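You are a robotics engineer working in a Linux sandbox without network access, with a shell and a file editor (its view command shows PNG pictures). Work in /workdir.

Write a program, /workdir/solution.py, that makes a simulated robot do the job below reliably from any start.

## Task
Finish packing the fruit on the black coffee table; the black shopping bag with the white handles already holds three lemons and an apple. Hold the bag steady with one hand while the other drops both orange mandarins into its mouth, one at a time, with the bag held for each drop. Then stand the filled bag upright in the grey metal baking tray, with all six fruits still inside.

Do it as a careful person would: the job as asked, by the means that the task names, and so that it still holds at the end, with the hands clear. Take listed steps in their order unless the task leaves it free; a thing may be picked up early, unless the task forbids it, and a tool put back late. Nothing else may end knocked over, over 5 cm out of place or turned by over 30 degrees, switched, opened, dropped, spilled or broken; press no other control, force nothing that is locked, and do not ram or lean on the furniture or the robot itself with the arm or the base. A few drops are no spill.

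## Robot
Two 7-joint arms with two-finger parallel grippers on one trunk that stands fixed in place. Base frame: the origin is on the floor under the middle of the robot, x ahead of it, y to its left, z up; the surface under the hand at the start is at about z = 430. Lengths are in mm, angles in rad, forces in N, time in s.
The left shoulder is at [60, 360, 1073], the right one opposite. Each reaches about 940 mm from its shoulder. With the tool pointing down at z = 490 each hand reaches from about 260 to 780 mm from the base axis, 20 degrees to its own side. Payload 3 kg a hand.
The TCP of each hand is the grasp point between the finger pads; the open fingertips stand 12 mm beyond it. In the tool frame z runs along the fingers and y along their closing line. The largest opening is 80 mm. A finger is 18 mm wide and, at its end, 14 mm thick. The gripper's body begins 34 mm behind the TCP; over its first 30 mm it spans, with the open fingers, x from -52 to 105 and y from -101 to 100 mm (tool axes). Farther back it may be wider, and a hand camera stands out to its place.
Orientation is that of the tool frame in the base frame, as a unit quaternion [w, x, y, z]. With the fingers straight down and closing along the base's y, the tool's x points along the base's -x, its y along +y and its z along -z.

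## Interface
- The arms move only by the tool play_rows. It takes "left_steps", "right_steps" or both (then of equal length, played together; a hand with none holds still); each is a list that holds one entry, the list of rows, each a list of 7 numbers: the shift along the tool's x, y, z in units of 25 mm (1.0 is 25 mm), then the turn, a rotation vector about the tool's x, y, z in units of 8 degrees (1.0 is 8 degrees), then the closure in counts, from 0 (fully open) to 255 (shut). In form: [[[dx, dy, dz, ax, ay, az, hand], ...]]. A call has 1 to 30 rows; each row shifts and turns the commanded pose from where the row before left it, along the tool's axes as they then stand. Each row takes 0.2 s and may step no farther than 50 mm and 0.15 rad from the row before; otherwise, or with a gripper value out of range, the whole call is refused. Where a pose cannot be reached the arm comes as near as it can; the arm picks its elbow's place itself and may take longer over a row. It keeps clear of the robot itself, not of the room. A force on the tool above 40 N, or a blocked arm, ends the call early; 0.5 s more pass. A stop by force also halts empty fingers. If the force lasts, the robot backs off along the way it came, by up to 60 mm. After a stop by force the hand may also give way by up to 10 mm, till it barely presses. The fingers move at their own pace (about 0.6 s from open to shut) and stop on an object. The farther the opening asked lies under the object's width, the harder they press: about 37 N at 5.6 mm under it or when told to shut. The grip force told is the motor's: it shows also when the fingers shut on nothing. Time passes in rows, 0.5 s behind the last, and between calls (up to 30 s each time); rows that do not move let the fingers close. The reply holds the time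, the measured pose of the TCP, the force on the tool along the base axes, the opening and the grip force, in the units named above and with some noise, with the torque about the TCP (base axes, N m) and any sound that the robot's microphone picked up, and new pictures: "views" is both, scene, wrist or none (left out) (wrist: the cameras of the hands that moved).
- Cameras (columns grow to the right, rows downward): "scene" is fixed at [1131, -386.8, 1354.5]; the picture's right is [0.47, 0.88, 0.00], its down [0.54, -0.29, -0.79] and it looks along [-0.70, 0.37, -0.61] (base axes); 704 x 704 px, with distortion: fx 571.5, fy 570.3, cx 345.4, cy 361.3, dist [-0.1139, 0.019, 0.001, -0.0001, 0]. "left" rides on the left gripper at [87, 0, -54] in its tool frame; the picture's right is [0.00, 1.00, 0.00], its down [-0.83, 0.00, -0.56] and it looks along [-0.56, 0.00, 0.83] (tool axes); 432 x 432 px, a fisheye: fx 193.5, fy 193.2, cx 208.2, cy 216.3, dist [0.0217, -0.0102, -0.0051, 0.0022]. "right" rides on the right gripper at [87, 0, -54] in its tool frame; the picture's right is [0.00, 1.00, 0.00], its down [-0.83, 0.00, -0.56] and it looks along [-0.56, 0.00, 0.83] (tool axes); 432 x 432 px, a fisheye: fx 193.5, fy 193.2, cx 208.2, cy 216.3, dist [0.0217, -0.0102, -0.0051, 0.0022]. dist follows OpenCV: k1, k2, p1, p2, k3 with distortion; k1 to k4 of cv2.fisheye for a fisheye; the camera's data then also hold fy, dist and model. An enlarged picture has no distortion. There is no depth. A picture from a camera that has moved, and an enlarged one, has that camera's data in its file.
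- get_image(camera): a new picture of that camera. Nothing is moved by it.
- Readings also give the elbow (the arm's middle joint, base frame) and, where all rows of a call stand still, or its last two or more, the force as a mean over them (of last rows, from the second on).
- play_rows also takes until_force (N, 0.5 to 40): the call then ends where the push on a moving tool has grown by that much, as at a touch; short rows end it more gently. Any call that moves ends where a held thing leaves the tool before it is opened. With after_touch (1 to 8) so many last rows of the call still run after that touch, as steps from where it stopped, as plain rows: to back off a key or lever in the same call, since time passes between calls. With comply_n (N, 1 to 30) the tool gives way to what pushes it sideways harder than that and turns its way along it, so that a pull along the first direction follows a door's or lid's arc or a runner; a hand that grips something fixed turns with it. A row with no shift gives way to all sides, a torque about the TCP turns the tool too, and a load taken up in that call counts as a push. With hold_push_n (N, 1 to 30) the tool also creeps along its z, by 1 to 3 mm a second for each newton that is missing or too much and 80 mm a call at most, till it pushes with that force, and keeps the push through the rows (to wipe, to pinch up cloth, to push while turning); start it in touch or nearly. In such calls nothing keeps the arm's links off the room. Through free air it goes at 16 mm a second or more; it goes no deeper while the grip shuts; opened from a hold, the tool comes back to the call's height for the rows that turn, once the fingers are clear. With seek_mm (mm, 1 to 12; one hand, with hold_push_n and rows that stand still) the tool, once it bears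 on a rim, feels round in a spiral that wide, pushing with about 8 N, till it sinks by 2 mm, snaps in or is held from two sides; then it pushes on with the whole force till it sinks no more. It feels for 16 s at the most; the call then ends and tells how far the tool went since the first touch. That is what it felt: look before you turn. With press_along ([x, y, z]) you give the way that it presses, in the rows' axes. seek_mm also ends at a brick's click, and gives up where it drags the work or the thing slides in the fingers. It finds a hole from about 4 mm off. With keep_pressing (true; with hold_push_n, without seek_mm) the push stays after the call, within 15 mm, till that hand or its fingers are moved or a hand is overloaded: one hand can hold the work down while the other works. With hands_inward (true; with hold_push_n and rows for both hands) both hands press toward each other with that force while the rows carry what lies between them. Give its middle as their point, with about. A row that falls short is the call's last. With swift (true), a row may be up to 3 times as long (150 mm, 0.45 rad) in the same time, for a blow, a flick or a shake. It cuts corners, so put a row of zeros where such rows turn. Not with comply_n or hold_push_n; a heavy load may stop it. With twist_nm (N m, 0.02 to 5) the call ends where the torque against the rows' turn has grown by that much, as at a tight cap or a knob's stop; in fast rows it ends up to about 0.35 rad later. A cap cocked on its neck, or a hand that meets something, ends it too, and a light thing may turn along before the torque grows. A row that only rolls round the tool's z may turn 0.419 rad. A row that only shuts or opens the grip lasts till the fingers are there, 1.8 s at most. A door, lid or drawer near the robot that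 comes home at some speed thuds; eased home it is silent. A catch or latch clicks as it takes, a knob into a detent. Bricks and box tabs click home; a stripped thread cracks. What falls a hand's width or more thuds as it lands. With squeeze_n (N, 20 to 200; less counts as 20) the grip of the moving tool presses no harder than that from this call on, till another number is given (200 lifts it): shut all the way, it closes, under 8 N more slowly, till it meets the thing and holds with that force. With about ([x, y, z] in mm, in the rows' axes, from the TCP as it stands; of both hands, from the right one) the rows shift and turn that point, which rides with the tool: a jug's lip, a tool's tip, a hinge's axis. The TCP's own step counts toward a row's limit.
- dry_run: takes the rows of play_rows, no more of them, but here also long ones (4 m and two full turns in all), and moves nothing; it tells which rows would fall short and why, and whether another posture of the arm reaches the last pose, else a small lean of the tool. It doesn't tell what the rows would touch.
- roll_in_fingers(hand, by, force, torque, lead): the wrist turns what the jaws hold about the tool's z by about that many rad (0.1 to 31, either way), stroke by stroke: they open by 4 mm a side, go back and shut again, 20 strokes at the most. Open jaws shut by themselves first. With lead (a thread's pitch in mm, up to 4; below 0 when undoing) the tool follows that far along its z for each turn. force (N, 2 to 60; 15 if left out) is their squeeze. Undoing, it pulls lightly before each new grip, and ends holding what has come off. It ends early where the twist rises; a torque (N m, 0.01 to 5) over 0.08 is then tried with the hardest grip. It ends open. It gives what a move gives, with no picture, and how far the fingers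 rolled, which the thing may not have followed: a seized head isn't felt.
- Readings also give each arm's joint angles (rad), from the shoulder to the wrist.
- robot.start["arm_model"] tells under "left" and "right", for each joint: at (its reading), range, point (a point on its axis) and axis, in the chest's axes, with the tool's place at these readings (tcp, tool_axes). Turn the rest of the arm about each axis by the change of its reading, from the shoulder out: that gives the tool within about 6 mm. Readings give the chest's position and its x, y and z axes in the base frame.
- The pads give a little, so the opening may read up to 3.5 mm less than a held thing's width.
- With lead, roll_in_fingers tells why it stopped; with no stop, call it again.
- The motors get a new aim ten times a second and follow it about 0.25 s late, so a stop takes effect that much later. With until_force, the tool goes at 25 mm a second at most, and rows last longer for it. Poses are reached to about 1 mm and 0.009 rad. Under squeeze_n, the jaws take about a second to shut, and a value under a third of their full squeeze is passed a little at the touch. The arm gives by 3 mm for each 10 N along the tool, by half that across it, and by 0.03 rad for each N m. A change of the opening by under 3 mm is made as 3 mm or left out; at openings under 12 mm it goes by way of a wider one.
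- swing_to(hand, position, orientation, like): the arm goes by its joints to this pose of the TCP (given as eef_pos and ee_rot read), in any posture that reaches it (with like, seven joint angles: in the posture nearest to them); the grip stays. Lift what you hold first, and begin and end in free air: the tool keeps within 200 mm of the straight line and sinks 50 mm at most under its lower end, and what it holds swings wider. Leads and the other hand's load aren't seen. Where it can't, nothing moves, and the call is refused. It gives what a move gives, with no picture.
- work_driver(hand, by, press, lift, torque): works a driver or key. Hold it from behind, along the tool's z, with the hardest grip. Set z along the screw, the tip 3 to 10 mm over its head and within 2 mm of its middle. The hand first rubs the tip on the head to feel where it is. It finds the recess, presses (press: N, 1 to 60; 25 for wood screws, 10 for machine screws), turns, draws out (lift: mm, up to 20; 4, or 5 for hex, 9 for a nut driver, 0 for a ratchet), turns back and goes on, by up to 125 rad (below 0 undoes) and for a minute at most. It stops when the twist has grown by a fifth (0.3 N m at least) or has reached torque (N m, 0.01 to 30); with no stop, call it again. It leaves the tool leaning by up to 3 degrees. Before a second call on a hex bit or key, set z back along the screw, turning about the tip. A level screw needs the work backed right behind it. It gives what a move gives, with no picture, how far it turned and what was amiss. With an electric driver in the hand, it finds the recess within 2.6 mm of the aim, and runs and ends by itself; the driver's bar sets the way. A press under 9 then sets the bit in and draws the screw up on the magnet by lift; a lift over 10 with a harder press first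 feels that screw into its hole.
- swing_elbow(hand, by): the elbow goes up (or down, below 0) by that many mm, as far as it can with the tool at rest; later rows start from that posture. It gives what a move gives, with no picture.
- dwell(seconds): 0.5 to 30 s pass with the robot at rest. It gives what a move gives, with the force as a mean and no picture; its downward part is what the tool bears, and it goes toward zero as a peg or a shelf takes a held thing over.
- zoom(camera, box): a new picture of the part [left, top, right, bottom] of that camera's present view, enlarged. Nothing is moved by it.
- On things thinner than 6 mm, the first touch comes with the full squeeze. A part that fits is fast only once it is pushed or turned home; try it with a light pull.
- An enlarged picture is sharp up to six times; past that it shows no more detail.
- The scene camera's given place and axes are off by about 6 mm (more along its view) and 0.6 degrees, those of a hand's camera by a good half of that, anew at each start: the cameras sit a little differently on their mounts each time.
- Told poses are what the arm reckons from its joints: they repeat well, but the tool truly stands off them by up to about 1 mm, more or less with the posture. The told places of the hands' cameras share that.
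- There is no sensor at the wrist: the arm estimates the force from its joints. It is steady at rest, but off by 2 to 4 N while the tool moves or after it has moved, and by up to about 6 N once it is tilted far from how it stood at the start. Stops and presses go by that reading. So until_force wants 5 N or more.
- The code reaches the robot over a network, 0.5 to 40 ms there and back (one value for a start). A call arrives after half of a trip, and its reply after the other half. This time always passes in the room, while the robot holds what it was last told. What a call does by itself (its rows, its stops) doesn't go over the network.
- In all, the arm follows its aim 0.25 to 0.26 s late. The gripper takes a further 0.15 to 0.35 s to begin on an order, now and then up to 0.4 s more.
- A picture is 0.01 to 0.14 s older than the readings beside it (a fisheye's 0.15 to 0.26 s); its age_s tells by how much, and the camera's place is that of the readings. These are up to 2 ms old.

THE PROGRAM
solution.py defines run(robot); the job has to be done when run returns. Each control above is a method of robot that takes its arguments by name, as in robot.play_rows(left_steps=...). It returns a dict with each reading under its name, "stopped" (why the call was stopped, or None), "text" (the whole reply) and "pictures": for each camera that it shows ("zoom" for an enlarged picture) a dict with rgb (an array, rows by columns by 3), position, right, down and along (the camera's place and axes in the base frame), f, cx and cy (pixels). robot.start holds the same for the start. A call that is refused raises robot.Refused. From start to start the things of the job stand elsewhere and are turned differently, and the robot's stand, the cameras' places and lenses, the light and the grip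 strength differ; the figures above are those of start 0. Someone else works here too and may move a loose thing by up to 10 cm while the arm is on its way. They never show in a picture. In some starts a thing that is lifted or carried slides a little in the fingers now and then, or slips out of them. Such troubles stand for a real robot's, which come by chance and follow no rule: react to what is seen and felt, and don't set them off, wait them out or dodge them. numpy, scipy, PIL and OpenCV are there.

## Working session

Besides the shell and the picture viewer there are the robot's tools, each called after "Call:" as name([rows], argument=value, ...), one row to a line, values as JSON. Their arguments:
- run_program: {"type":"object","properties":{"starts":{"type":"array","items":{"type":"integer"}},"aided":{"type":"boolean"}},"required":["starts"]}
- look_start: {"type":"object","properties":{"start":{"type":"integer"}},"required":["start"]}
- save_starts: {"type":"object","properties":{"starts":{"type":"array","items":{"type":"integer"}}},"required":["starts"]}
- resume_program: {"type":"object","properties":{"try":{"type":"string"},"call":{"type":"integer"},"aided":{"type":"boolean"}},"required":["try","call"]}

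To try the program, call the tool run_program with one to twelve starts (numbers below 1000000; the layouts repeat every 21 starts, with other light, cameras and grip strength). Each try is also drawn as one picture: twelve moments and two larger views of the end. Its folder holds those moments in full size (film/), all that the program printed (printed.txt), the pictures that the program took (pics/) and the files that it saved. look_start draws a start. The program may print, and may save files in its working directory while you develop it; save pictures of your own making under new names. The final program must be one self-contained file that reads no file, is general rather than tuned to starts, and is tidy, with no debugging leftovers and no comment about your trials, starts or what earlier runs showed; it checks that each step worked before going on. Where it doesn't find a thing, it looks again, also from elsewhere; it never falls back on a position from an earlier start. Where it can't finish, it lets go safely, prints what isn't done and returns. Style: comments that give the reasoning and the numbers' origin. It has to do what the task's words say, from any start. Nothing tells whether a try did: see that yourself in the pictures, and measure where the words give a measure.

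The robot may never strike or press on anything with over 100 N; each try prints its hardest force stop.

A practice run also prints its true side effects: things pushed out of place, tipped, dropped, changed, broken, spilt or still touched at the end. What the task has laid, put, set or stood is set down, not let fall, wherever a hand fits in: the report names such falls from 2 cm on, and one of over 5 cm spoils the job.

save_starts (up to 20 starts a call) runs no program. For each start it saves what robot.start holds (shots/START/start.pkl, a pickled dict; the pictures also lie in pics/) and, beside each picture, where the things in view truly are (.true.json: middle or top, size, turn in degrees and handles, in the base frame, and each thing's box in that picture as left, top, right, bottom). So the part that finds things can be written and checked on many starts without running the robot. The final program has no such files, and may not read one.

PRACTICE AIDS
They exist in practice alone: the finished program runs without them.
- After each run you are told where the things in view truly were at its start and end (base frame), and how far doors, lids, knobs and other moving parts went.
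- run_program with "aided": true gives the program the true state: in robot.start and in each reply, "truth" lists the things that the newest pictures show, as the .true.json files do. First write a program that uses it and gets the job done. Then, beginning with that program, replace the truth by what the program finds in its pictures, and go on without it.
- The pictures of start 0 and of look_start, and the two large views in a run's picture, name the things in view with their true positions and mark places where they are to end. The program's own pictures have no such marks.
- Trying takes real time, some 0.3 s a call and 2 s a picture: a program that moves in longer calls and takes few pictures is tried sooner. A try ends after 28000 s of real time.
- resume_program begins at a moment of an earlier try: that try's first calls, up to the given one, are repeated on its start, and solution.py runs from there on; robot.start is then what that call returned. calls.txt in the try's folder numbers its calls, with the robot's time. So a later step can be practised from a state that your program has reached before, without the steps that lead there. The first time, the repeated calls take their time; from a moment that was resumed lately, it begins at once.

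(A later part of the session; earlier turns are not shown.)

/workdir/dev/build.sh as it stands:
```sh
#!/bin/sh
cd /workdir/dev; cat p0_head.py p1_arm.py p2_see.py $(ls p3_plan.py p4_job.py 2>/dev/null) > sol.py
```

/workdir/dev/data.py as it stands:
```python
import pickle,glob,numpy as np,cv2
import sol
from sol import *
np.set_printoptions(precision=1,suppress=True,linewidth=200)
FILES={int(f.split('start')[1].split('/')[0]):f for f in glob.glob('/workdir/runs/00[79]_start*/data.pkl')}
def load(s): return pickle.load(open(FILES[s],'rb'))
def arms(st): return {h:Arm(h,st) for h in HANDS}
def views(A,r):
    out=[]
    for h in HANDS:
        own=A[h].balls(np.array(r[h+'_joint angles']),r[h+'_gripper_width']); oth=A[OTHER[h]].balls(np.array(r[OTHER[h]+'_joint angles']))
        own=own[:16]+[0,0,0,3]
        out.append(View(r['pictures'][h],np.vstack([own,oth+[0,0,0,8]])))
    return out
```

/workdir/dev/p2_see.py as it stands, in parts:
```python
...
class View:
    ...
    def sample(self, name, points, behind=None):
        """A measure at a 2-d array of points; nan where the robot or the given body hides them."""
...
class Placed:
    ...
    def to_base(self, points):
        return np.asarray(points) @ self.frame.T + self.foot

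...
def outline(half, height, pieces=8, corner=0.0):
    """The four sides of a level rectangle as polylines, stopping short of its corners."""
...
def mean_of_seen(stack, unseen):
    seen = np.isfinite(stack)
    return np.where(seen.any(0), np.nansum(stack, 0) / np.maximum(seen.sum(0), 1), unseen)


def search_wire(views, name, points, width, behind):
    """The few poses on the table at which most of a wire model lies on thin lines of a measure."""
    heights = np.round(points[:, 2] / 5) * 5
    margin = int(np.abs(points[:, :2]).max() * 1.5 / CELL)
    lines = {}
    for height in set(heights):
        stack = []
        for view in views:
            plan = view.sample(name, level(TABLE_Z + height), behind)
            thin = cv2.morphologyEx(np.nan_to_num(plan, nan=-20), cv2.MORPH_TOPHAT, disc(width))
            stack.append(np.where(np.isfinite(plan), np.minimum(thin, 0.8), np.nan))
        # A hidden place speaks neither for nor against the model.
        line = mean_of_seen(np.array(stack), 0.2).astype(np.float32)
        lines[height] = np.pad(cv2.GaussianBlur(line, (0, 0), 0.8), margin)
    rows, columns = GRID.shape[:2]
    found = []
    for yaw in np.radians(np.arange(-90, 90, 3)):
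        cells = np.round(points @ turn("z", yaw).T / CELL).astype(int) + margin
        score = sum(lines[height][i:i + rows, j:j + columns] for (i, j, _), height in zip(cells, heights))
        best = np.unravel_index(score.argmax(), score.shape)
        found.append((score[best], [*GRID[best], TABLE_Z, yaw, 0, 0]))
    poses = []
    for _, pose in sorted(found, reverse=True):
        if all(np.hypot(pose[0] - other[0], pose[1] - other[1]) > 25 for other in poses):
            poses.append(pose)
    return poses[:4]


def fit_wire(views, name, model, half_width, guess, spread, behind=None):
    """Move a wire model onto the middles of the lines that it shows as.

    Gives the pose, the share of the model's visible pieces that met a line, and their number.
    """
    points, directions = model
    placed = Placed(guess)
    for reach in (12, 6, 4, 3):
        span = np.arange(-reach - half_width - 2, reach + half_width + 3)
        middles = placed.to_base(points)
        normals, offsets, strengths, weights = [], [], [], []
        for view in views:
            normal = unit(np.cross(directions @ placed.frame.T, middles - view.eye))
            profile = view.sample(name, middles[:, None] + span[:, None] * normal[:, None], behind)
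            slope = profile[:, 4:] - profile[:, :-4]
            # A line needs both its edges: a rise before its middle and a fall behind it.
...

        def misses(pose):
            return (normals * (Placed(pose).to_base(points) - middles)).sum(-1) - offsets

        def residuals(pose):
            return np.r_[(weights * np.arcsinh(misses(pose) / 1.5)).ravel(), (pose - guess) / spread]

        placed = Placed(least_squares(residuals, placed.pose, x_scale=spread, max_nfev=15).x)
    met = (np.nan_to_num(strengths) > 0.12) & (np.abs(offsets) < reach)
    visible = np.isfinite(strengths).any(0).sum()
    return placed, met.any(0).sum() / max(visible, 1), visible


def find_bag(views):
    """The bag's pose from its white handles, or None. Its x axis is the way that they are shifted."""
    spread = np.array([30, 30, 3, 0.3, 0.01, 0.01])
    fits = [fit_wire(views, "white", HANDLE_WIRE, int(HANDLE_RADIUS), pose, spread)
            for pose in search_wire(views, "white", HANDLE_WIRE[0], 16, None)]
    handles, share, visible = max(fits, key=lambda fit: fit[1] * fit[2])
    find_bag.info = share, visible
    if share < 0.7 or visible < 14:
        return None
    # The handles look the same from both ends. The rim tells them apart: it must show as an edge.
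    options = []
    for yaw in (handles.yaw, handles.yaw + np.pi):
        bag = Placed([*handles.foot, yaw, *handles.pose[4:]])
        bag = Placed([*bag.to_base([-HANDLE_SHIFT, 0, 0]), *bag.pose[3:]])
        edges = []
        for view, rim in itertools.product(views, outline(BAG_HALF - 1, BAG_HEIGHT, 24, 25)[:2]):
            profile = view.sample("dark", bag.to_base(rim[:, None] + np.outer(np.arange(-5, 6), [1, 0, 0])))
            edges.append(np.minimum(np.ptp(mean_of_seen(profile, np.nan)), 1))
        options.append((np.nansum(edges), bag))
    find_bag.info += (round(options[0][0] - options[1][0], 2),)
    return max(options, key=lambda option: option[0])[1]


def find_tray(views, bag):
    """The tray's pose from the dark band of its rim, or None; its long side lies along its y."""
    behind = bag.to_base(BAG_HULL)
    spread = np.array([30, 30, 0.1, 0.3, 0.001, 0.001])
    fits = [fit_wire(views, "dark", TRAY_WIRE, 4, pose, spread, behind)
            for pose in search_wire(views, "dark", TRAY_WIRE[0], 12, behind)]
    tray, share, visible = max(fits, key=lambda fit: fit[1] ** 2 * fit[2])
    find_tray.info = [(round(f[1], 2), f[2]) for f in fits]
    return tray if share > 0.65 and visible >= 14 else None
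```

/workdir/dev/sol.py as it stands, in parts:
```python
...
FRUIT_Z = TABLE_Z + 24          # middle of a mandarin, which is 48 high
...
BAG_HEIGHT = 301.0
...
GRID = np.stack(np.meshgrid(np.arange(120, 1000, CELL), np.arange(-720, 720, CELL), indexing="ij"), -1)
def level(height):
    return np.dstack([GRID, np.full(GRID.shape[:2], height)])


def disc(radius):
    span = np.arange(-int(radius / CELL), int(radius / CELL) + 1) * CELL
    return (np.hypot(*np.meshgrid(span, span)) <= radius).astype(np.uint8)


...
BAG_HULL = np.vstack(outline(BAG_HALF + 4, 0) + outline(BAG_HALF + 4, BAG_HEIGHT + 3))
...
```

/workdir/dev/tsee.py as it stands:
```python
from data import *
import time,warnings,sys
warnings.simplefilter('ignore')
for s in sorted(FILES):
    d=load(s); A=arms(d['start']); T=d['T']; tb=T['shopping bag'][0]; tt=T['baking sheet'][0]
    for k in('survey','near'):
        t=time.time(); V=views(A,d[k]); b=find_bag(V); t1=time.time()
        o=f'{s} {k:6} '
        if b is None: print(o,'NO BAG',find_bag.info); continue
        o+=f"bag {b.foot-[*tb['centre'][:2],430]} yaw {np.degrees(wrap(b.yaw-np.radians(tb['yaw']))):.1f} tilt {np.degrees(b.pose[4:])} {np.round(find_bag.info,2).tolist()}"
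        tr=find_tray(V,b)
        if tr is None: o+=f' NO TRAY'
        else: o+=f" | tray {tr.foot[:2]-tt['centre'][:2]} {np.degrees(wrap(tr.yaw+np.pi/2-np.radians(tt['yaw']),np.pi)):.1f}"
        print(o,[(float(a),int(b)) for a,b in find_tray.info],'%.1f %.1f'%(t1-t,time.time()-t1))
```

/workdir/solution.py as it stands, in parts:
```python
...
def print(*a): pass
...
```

View /workdir/dev/v.png

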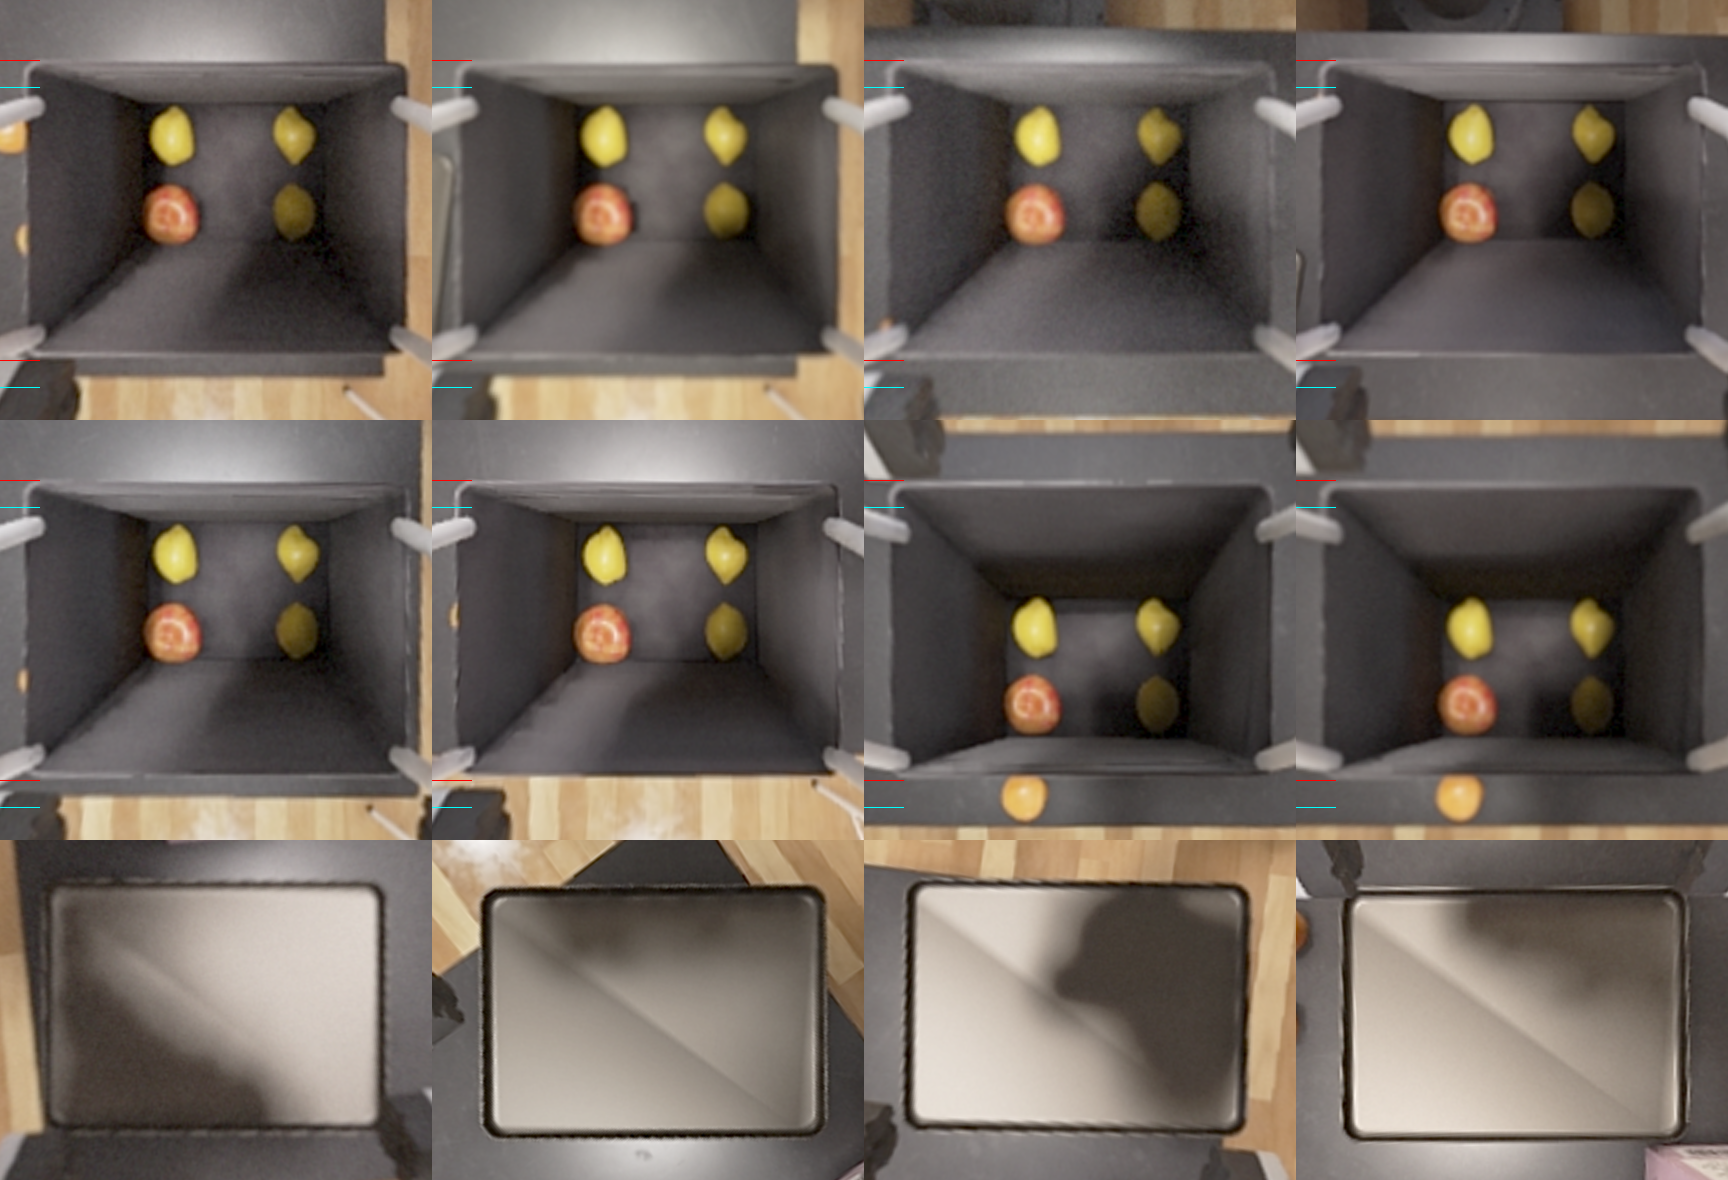

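```bash
cd /workdir/dev; python3 - <<'E'
s=open('p2_see.py').read()
s=s.replace("""        # A hidden place speaks neither for nor against the model.
        line = mean_of_seen(np.array(stack), 0.2).astype(np.float32)""","""        line = mean_of_seen(np.array(stack), 0.0).astype(np.float32)""")
s=s.replace("(12, 6, 4, 3)","(12, 7, 5, 5)")
a=s.index("        edges = []"); b=s.index("    find_bag.info +=")
s=s[:a]+'''        evidence = 0
        for view, rim in itertools.product(views, outline([97, 100], BAG_HEIGHT, 24)[:2]):
            across = np.outer(np.arange(-7, 8), [1, 0, 0])
            profile = mean_of_seen(view.sample("dark", bag.to_base(rim[:, None] + across)), np.nan)
            bend = np.abs(profile[6:] + profile[:-6] - 2 * profile[3:-3]).max()
            evidence += np.log(np.clip(np.nan_to_num(bend, nan=0.06), 0.02, 0.2))
        options.append((evidence, bag))
'''+s[b:]
s=s.replace("spread = np.array([30, 30, 0.1, 0.3, 0.001, 0.001])","spread = np.array([30, 30, 6, 0.3, 0.001, 0.001])")
s=s.replace("spread = np.array([30, 30, 3, 0.3, 0.01, 0.01])","spread = np.array([30, 30, 6, 0.3, 0.03, 0.03])")
s=s.replace("> 0.12) &","> 0.08) &")
open('p2_see.py','w').write(s)
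E
./build.sh; python3 tsee.py | cut -c1-150
```

```text
0 survey bag [ -1.8 -15.4   2.3] yaw 0.6 tilt [-2.1  0.1] [0.92, 24.0, 6.51] | tray [-3.3  6.5] -0.1 [(0.75, 40), (0.25, 4), (0.42, 40), (0.5, 2)] 0.4
0 near   bag [-1.3 -5.2  0.4] yaw 0.1 tilt [-0.4 -0.2] [1.0, 21.0, 1.84] | tray [2.6 5.4] 0.2 [(0.97, 38), (0.54, 39), (0.6, 40), (0.17, 35)] 0.4 0.3
1 survey bag [1.3 3.2 4.3] yaw 0.2 tilt [ 0.5 -0.1] [1.0, 24.0, 2.43] | tray [-2.7 -0.8] -0.7 [(0.95, 40), (0.0, 6), (0.0, 11), (0.45, 40)] 0.4 0.2
1 near   bag [ 2.1 -2.   4.7] yaw 0.1 tilt [-0.5 -0.6] [1.0, 19.0, 2.3] | tray [ 2.9 -2.1] -0.2 [(0.98, 40), (0.42, 40), (0.21, 34), (0.42, 40)] 0.4 0
2 survey bag [1.2 2.4 9.2] yaw -0.5 tilt [1. 0.] [1.0, 24.0, 6.28] | tray [-6.9  1.7] -0.3 [(0.85, 40), (0.52, 40), (0.45, 40), (0.32, 40)] 0.4 0.3
2 near   bag [ 3.  -5.7  9. ] yaw -0.1 tilt [-0.5 -0.5] [1.0, 19.0, 0.0] | tray [-5.   0.1] 0.0 [(1.0, 39), (0.0, 28), (0.0, 30), (0.24, 38)] 0.4 0.2
3 survey bag [-0.5  3.8  7.3] yaw 0.1 tilt [0.8 0. ] [1.0, 24.0, 5.12] | tray [-1.4 -5.5] 0.2 [(0.95, 40), (0.48, 40), (0.2, 40), (0.18, 40)] 0.4 0.3
3 near   bag [ 1.3 -2.2  6.5] yaw -0.3 tilt [-0.4 -0.6] [0.95, 19.0, 1.96] | tray [ 4.9 -3.8] 0.2 [(1.0, 38), (0.49, 39), (0.11, 28), (0.12, 24)] 0.4 
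4 survey bag [-0.7  4.5  6. ] yaw 0.1 tilt [0.7 0.2] [1.0, 24.0, 5.79] | tray [-2.7  3. ] -0.2 [(0.98, 40), (0.48, 40), (0.45, 40), (0.25, 40)] 0.4 0.
4 near   bag [ 2.1 -2.4  6.2] yaw 0.2 tilt [-0.5 -0.6] [1.0, 19.0, 2.15] | tray [-1.5  2.9] 0.1 [(1.0, 40), (0.65, 40), (0.46, 39), (0.5, 40)] 0.4 0.3
5 survey bag [-2.9  4.4  2.5] yaw -0.1 tilt [0.6 0.2] [0.88, 24.0, 6.72] | tray [-3.2  0.4] -0.5 [(1.0, 40), (0.5, 40), (0.52, 40), (0.75, 40)] 0.4 0.
5 near   bag [-2.1  2.1  1.4] yaw -0.1 tilt [ 0.1 -0.2] [1.0, 19.0, 0.22] | tray [-1.4  2.1] -0.4 [(0.98, 40), (0.11, 27), (0.03, 31), (0.38, 40)] 0.4
6 survey bag [1.1 3.1 3.6] yaw 0.1 tilt [ 0.7 -0. ] [0.96, 24.0, 6.94] | tray [ 1.9 -1.8] 0.4 [(0.9, 40), (0.5, 40), (0.22, 40), (0.25, 40)] 0.4 0.3
6 near   bag [ 3.6 -1.6  4.3] yaw 0.1 tilt [-0.4 -0.9] [1.0, 18.0, 0.09] | tray [ 3.2 -2.8] 0.2 [(1.0, 40), (0.21, 33), (0.13, 31), (0.09, 33)] 0.4 0.
7 survey bag [3.1 4.  1.6] yaw -0.0 tilt [-0.1  0. ] [0.92, 24.0, 5.74] | tray [2.7 3. ] 0.4 [(0.98, 40), (0.5, 40), (0.28, 40), (0.0, 19)] 0.4 0.2
7 near   bag [ 4.1  3.8 -0.4] yaw 0.1 tilt [-0.1 -0.4] [1.0, 18.0, 0.12] | tray [ 2.9 -0.1] 0.5 [(0.95, 40), (0.12, 32), (0.55, 40), (0.57, 40)] 0.2 0
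8 survey bag [ 0.1 -7.4 -0.3] yaw -0.1 tilt [-0.8 -0.2] [1.0, 15.0, -6.58] | tray [-4.2  4. ] 0.7 [(1.0, 40), (0.0, 2), (0.52, 40), (0.0, 6)] 0.4 0.3
8 near   bag [ 2.2 -5.6 -2.2] yaw -0.1 tilt [-0.5 -0.3] [1.0, 24.0, -3.78] | tray [-3.4  4. ] 0.6 [(0.98, 40), (0.65, 40), (0.38, 40), (0.48, 40)] 0.4
9 survey bag [ 1.4 -4.9  2.1] yaw -0.1 tilt [-0.6 -0.1] [1.0, 24.0, 0.56] | tray [-4.2  0.4] -0.2 [(0.98, 40), (0.45, 40), (0.45, 40), (0.86, 21)] 0.4
9 near   bag [ 4.4 -3.5  1. ] yaw 0.3 tilt [-0.3 -0.6] [1.0, 19.0, 2.14] | tray [-6.  -1.9] 0.1 [(0.98, 40), (0.46, 37), (0.14, 28), (0.44, 39)] 0.4 0
10 survey bag [  2.5 -11.1   0.6] yaw -0.3 tilt [-1.  -0.1] [0.88, 24.0, 6.35] NO TRAY [(0.57, 40), (0.48, 40), (0.42, 40), (0.48, 40)] 0.4 0.3
10 near   bag [ 4.6 -5.6 -0.5] yaw 0.1 tilt [-0.2 -0.6] [1.0, 20.0, 0.0] | tray [-4.9 -0.9] -0.0 [(0.98, 40), (0.5, 40), (0.5, 40), (0.11, 37)] 0.4 0.
11 survey bag [-7.3  1.  -0.6] yaw 0.6 tilt [0.5 0. ] [1.0, 24.0, 1.21] | tray [ 0.9 -3.2] 0.1 [(1.0, 40), (0.43, 7), (0.48, 40), (0.18, 40)] 0.4 0.3
11 near   bag [-4.5 -6.6 -0.4] yaw 0.5 tilt [-0.8 -0.4] [1.0, 23.0, 1.85] | tray [ 4.6 -2. ] 0.1 [(1.0, 40), (0.15, 33), (0.12, 32), (0.55, 40)] 0.4 0
12 survey bag [ 2.3 -1.3  2.2] yaw -0.0 tilt [0.5 0.2] [1.0, 24.0, 7.05] | tray [ 1.  -4.7] -0.3 [(1.0, 40), (0.55, 40), (0.52, 40), (0.06, 16)] 0.4 0
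12 near   bag [ 2.8 -4.1 -0.6] yaw 0.1 tilt [-0.1 -0.5] [1.0, 20.0, 0.0] | tray [ 7.4 -2.2] -0.2 [(0.98, 40), (0.35, 34), (0.45, 20), (0.3, 40)] 0.4 0
13 survey bag [ 0.8 -2.8  4.8] yaw 0.4 tilt [-0.2  0.2] [0.96, 24.0, 2.46] | tray [0.5 5.5] -0.2 [(1.0, 40), (0.0, 18), (0.55, 22), (0.5, 40)] 0.4 0.2
13 near   bag [-1.6 -4.   4. ] yaw 0.3 tilt [-0.4 -0.3] [1.0, 20.0, 3.34] | tray [1.9 4.8] -0.2 [(0.98, 40), (0.55, 40), (0.0, 35), (0.0, 35)] 0.4 0.2
14 survey bag [ 1.3 -4.8 -0.4] yaw -0.3 tilt [-0.6  0.2] [1.0, 24.0, 6.71] | tray [-3.6  6.1] -0.4 [(1.0, 40), (0.45, 40), (0.25, 40), (0.28, 40)] 0.3
14 near   bag [ 4.  -0.3 -2.6] yaw -0.4 tilt [ 0.2 -0.6] [1.0, 19.0, 0.14] | tray [-4.1  1.2] -0.3 [(0.97, 39), (0.24, 38), (0.44, 39), (0.09, 34)] 0.
15 survey bag [0.1 5.3 6.1] yaw 0.3 tilt [0.4 0.1] [0.92, 24.0, 6.91] | tray [-0.4  0.4] 0.2 [(1.0, 40), (0.57, 40), (0.38, 40), (0.28, 40)] 0.4 0.3
15 near   bag [0.5 3.  5.8] yaw 0.0 tilt [-0.1 -0.4] [1.0, 18.0, 0.02] | tray [ 2.3 -0.1] 0.2 [(1.0, 39), (0.32, 38), (0.08, 25), (0.03, 31)] 0.4 0.3
16 survey bag [-0.8  2.1  2.9] yaw 0.3 tilt [0.4 0.1] [1.0, 24.0, 7.3] | tray [ 1.5 -1. ] 0.2 [(0.98, 40), (0.42, 40), (0.42, 40), (0.25, 40)] 0.4 0.3
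16 near   bag [ 0.5 -2.6  3.6] yaw 0.3 tilt [-0.3 -0.5] [1.0, 20.0, 2.3] | tray [ 0.6 -0.4] 0.3 [(1.0, 40), (0.41, 39), (0.13, 30), (0.21, 34)] 0.4 0.
17 survey bag [1.2 1.3 0.9] yaw -0.2 tilt [0.5 0.2] [0.92, 24.0, 7.34] | tray [-7.2 -3.6] 0.1 [(0.98, 40), (0.0, 8), (0.08, 13), (0.45, 40)] 0.4 0.2
17 near   bag [-0.4 -5.1 -1.4] yaw 0.3 tilt [-0.5 -0. ] [1.0, 21.0, 2.29] | tray [-0.2 -3.3] 0.2 [(1.0, 40), (0.55, 40), (0.11, 35), (0.1, 29)] 0.4 0.
18 survey bag [-2.   1.8  1.9] yaw 0.2 tilt [0.6 0.2] [0.96, 24.0, 2.36] | tray [ 0.1 -0.6] -0.2 [(1.0, 40), (0.33, 21), (0.42, 40), (0.42, 40)] 0.4 0
18 near   bag [-1.6 -1.8  1.8] yaw 0.4 tilt [-0.2 -0.4] [1.0, 21.0, 2.66] | tray [ 1.1 -0.4] -0.1 [(0.98, 40), (0.52, 40), (0.07, 29), (0.5, 38)] 0.4 
19 survey bag [-3.1  3.8  0.1] yaw -0.3 tilt [0.4 0.2] [0.92, 24.0, 6.68] | tray [-5.4 -3.2] -0.0 [(0.92, 40), (0.2, 10), (0.0, 14), (0.0, 5)] 0.4 0.2
19 near   bag [-1.5  1.5 -1. ] yaw 0.2 tilt [-0.1 -0.4] [1.0, 20.0, 2.35] | tray [-5.7 -2.9] 0.3 [(1.0, 40), (0.19, 31), (0.14, 35), (0.22, 37)] 0.4 0
20 survey bag [ 5.  -3.8 -3.1] yaw -0.5 tilt [-0.  0.] [1.0, 24.0, 5.05] | tray [-2.6 -3. ] -0.4 [(1.0, 40), (0.38, 40), (0.38, 40), (0.18, 40)] 0.4 0
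20 near   bag [ 6.5 -2.5 -2.5] yaw -0.3 tilt [ 0.2 -0.4] [1.0, 20.0, 0.0] | tray [-3.  -2.7] -0.1 [(1.0, 39), (0.46, 39), (0.56, 16), (0.15, 26)] 0.4 
21 survey bag [0. 2. 4.] yaw -0.4 tilt [1.1 0. ] [0.92, 24.0, 7.1] | tray [-7. -3.] 0.1 [(0.95, 40), (0.0, 4), (0.0, 6), (0.45, 40)] 0.4 0.2
21 near   bag [ 0.4 -5.4  2.3] yaw 0.2 tilt [-0.4 -0.3] [1.0, 20.0, 2.3] | tray [-5.7 -3.2] 0.2 [(1.0, 40), (0.48, 40), (0.03, 30), (0.14, 36)] 0.4 0.
22 survey bag [-0.4  1.2  0.5] yaw 0.1 tilt [-0.4  0.1] [1.0, 24.0, 0.33] | tray [-3.9 -1.5] 0.1 [(0.17, 12), (0.28, 18), (0.72, 40), (0.52, 40)] 0.4 
22 near   bag [ 2.2  1.8 -1.4] yaw 0.3 tilt [-0.2 -0.4] [1.0, 18.0, 2.3] | tray [-0.5 -3.2] -0.4 [(0.98, 40), (0.3, 40), (0.48, 40), (0.14, 28)] 0.3 0
29 survey bag [-3.7  0.7  3.3] yaw 2.2 tilt [0.3 0. ] [1.0, 15.0, -4.35] | tray [-4.2 -5.5] -0.2 [(1.0, 40), (0.25, 4), (0.48, 40), (0.08, 24)] 0.3 0.
29 near   bag [ 3.  -0.9  1.8] yaw -0.0 tilt [-0.1 -0.4] [1.0, 24.0, -3.55] | tray [-4.1 -3.7] -0.8 [(0.98, 40), (0.52, 40), (0.28, 40), (0.28, 40)] 0
```

```bash
cd /workdir/dev; cat > t5.py <<'E'
from data import *
import warnings; warnings.simplefilter('ignore')
ims=[]
def avg(plan,k):
    ok=np.isfinite(plan).astype(np.float32); k=k/k.sum()
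    n=cv2.filter2D(ok,-1,k,borderType=0); return np.where(n>0.5,cv2.filter2D(np.nan_to_num(plan),-1,k,borderType=0)/np.maximum(n,1e-3),np.nan)
ring=disc(68).astype(np.float32); ring[5:-5,5:-5]-=disc(48)
for s in sorted(FILES):
    d=load(s); A=arms(d['start']); V=views(A,d['survey']); b=find_bag(V); hull=b.to_base(BAG_HULL)
    P=[v.sample('fruit',level(FRUIT_Z),hull) for v in V]
    S=np.nanmin([avg(p,disc(20).astype(np.float32))-avg(p,ring) for p in P],0); S=np.nan_to_num(S); S2=S.copy()
    tm=np.array([t['centre'][:2] for t in d['T']['mandarin']]); o=[]
    for i in range(4):
        ij=np.unravel_index(S2.argmax(),S.shape); o.append('%.2f %s'%(S2[ij],int(np.linalg.norm(tm-GRID[ij],axis=1).min()))); S2[np.linalg.norm(GRID-GRID[ij],axis=-1)<50]=0
    print(s,o)
    pale=np.nan_to_num(np.nanmin([v.sample('pale',level(530),hull) for v in V],0))
    bare=np.nan_to_num(np.nanmin([v.sample('bright',level(430),hull) for v in V],0),nan=2)
    if s in(0,4,7,8,10,13,17,19): ims.append(np.vstack([np.clip(x*255,0,255) for x in(S,pale/2,bare/2)]))
cv2.imwrite('v.png',np.vstack([np.hstack(ims[:4]),np.hstack(ims[4:])]).astype(np.uint8))
E
python3 t5.py
```

```text
0 ['1.00 14', '1.00 12', '0.70 203', '0.59 222']
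1 ['0.96 4', '0.83 7', '0.66 379', '0.49 667']
2 ['0.97 6', '0.95 7', '0.77 526', '0.66 503']
3 ['1.00 12', '1.00 5', '0.81 365', '0.72 359']
4 ['0.98 9', '0.93 13', '0.55 490', '0.49 459']
5 ['1.00 9', '0.97 9', '0.51 582', '0.49 385']
6 ['1.00 7', '0.92 16', '0.74 538', '0.57 548']
7 ['1.00 10', '0.78 28', '0.56 509', '0.53 273']
8 ['0.99 5', '0.94 12', '0.78 651', '0.60 693']
9 ['1.00 5', '0.99 19', '0.58 446', '0.50 519']
10 ['0.99 7', '0.96 7', '0.53 255', '0.45 426']
11 ['1.00 6', '0.98 0', '0.51 501', '0.50 538']
12 ['1.00 9', '0.98 8', '0.71 466', '0.67 452']
13 ['1.00 4', '0.90 13', '0.88 253', '0.85 428']
14 ['0.99 11', '0.92 12', '0.77 538', '0.71 530']
15 ['1.00 10', '0.86 20', '0.72 560', '0.55 523']
16 ['0.99 5', '0.93 11', '0.58 506', '0.47 592']
17 ['0.98 3', '0.96 4', '0.72 214', '0.57 525']
18 ['1.00 5', '1.00 4', '0.84 178', '0.78 411']
19 ['1.00 7', '0.94 18', '0.74 221', '0.69 535']
20 ['1.00 10', '0.91 11', '0.80 438', '0.78 439']
21 ['1.00 8', '1.00 10', '0.72 189', '0.64 228']
22 ['1.00 13', '0.98 8', '0.59 377', '0.48 460']
29 ['1.00 7', '0.90 9', '0.79 645', '0.66 687']
```

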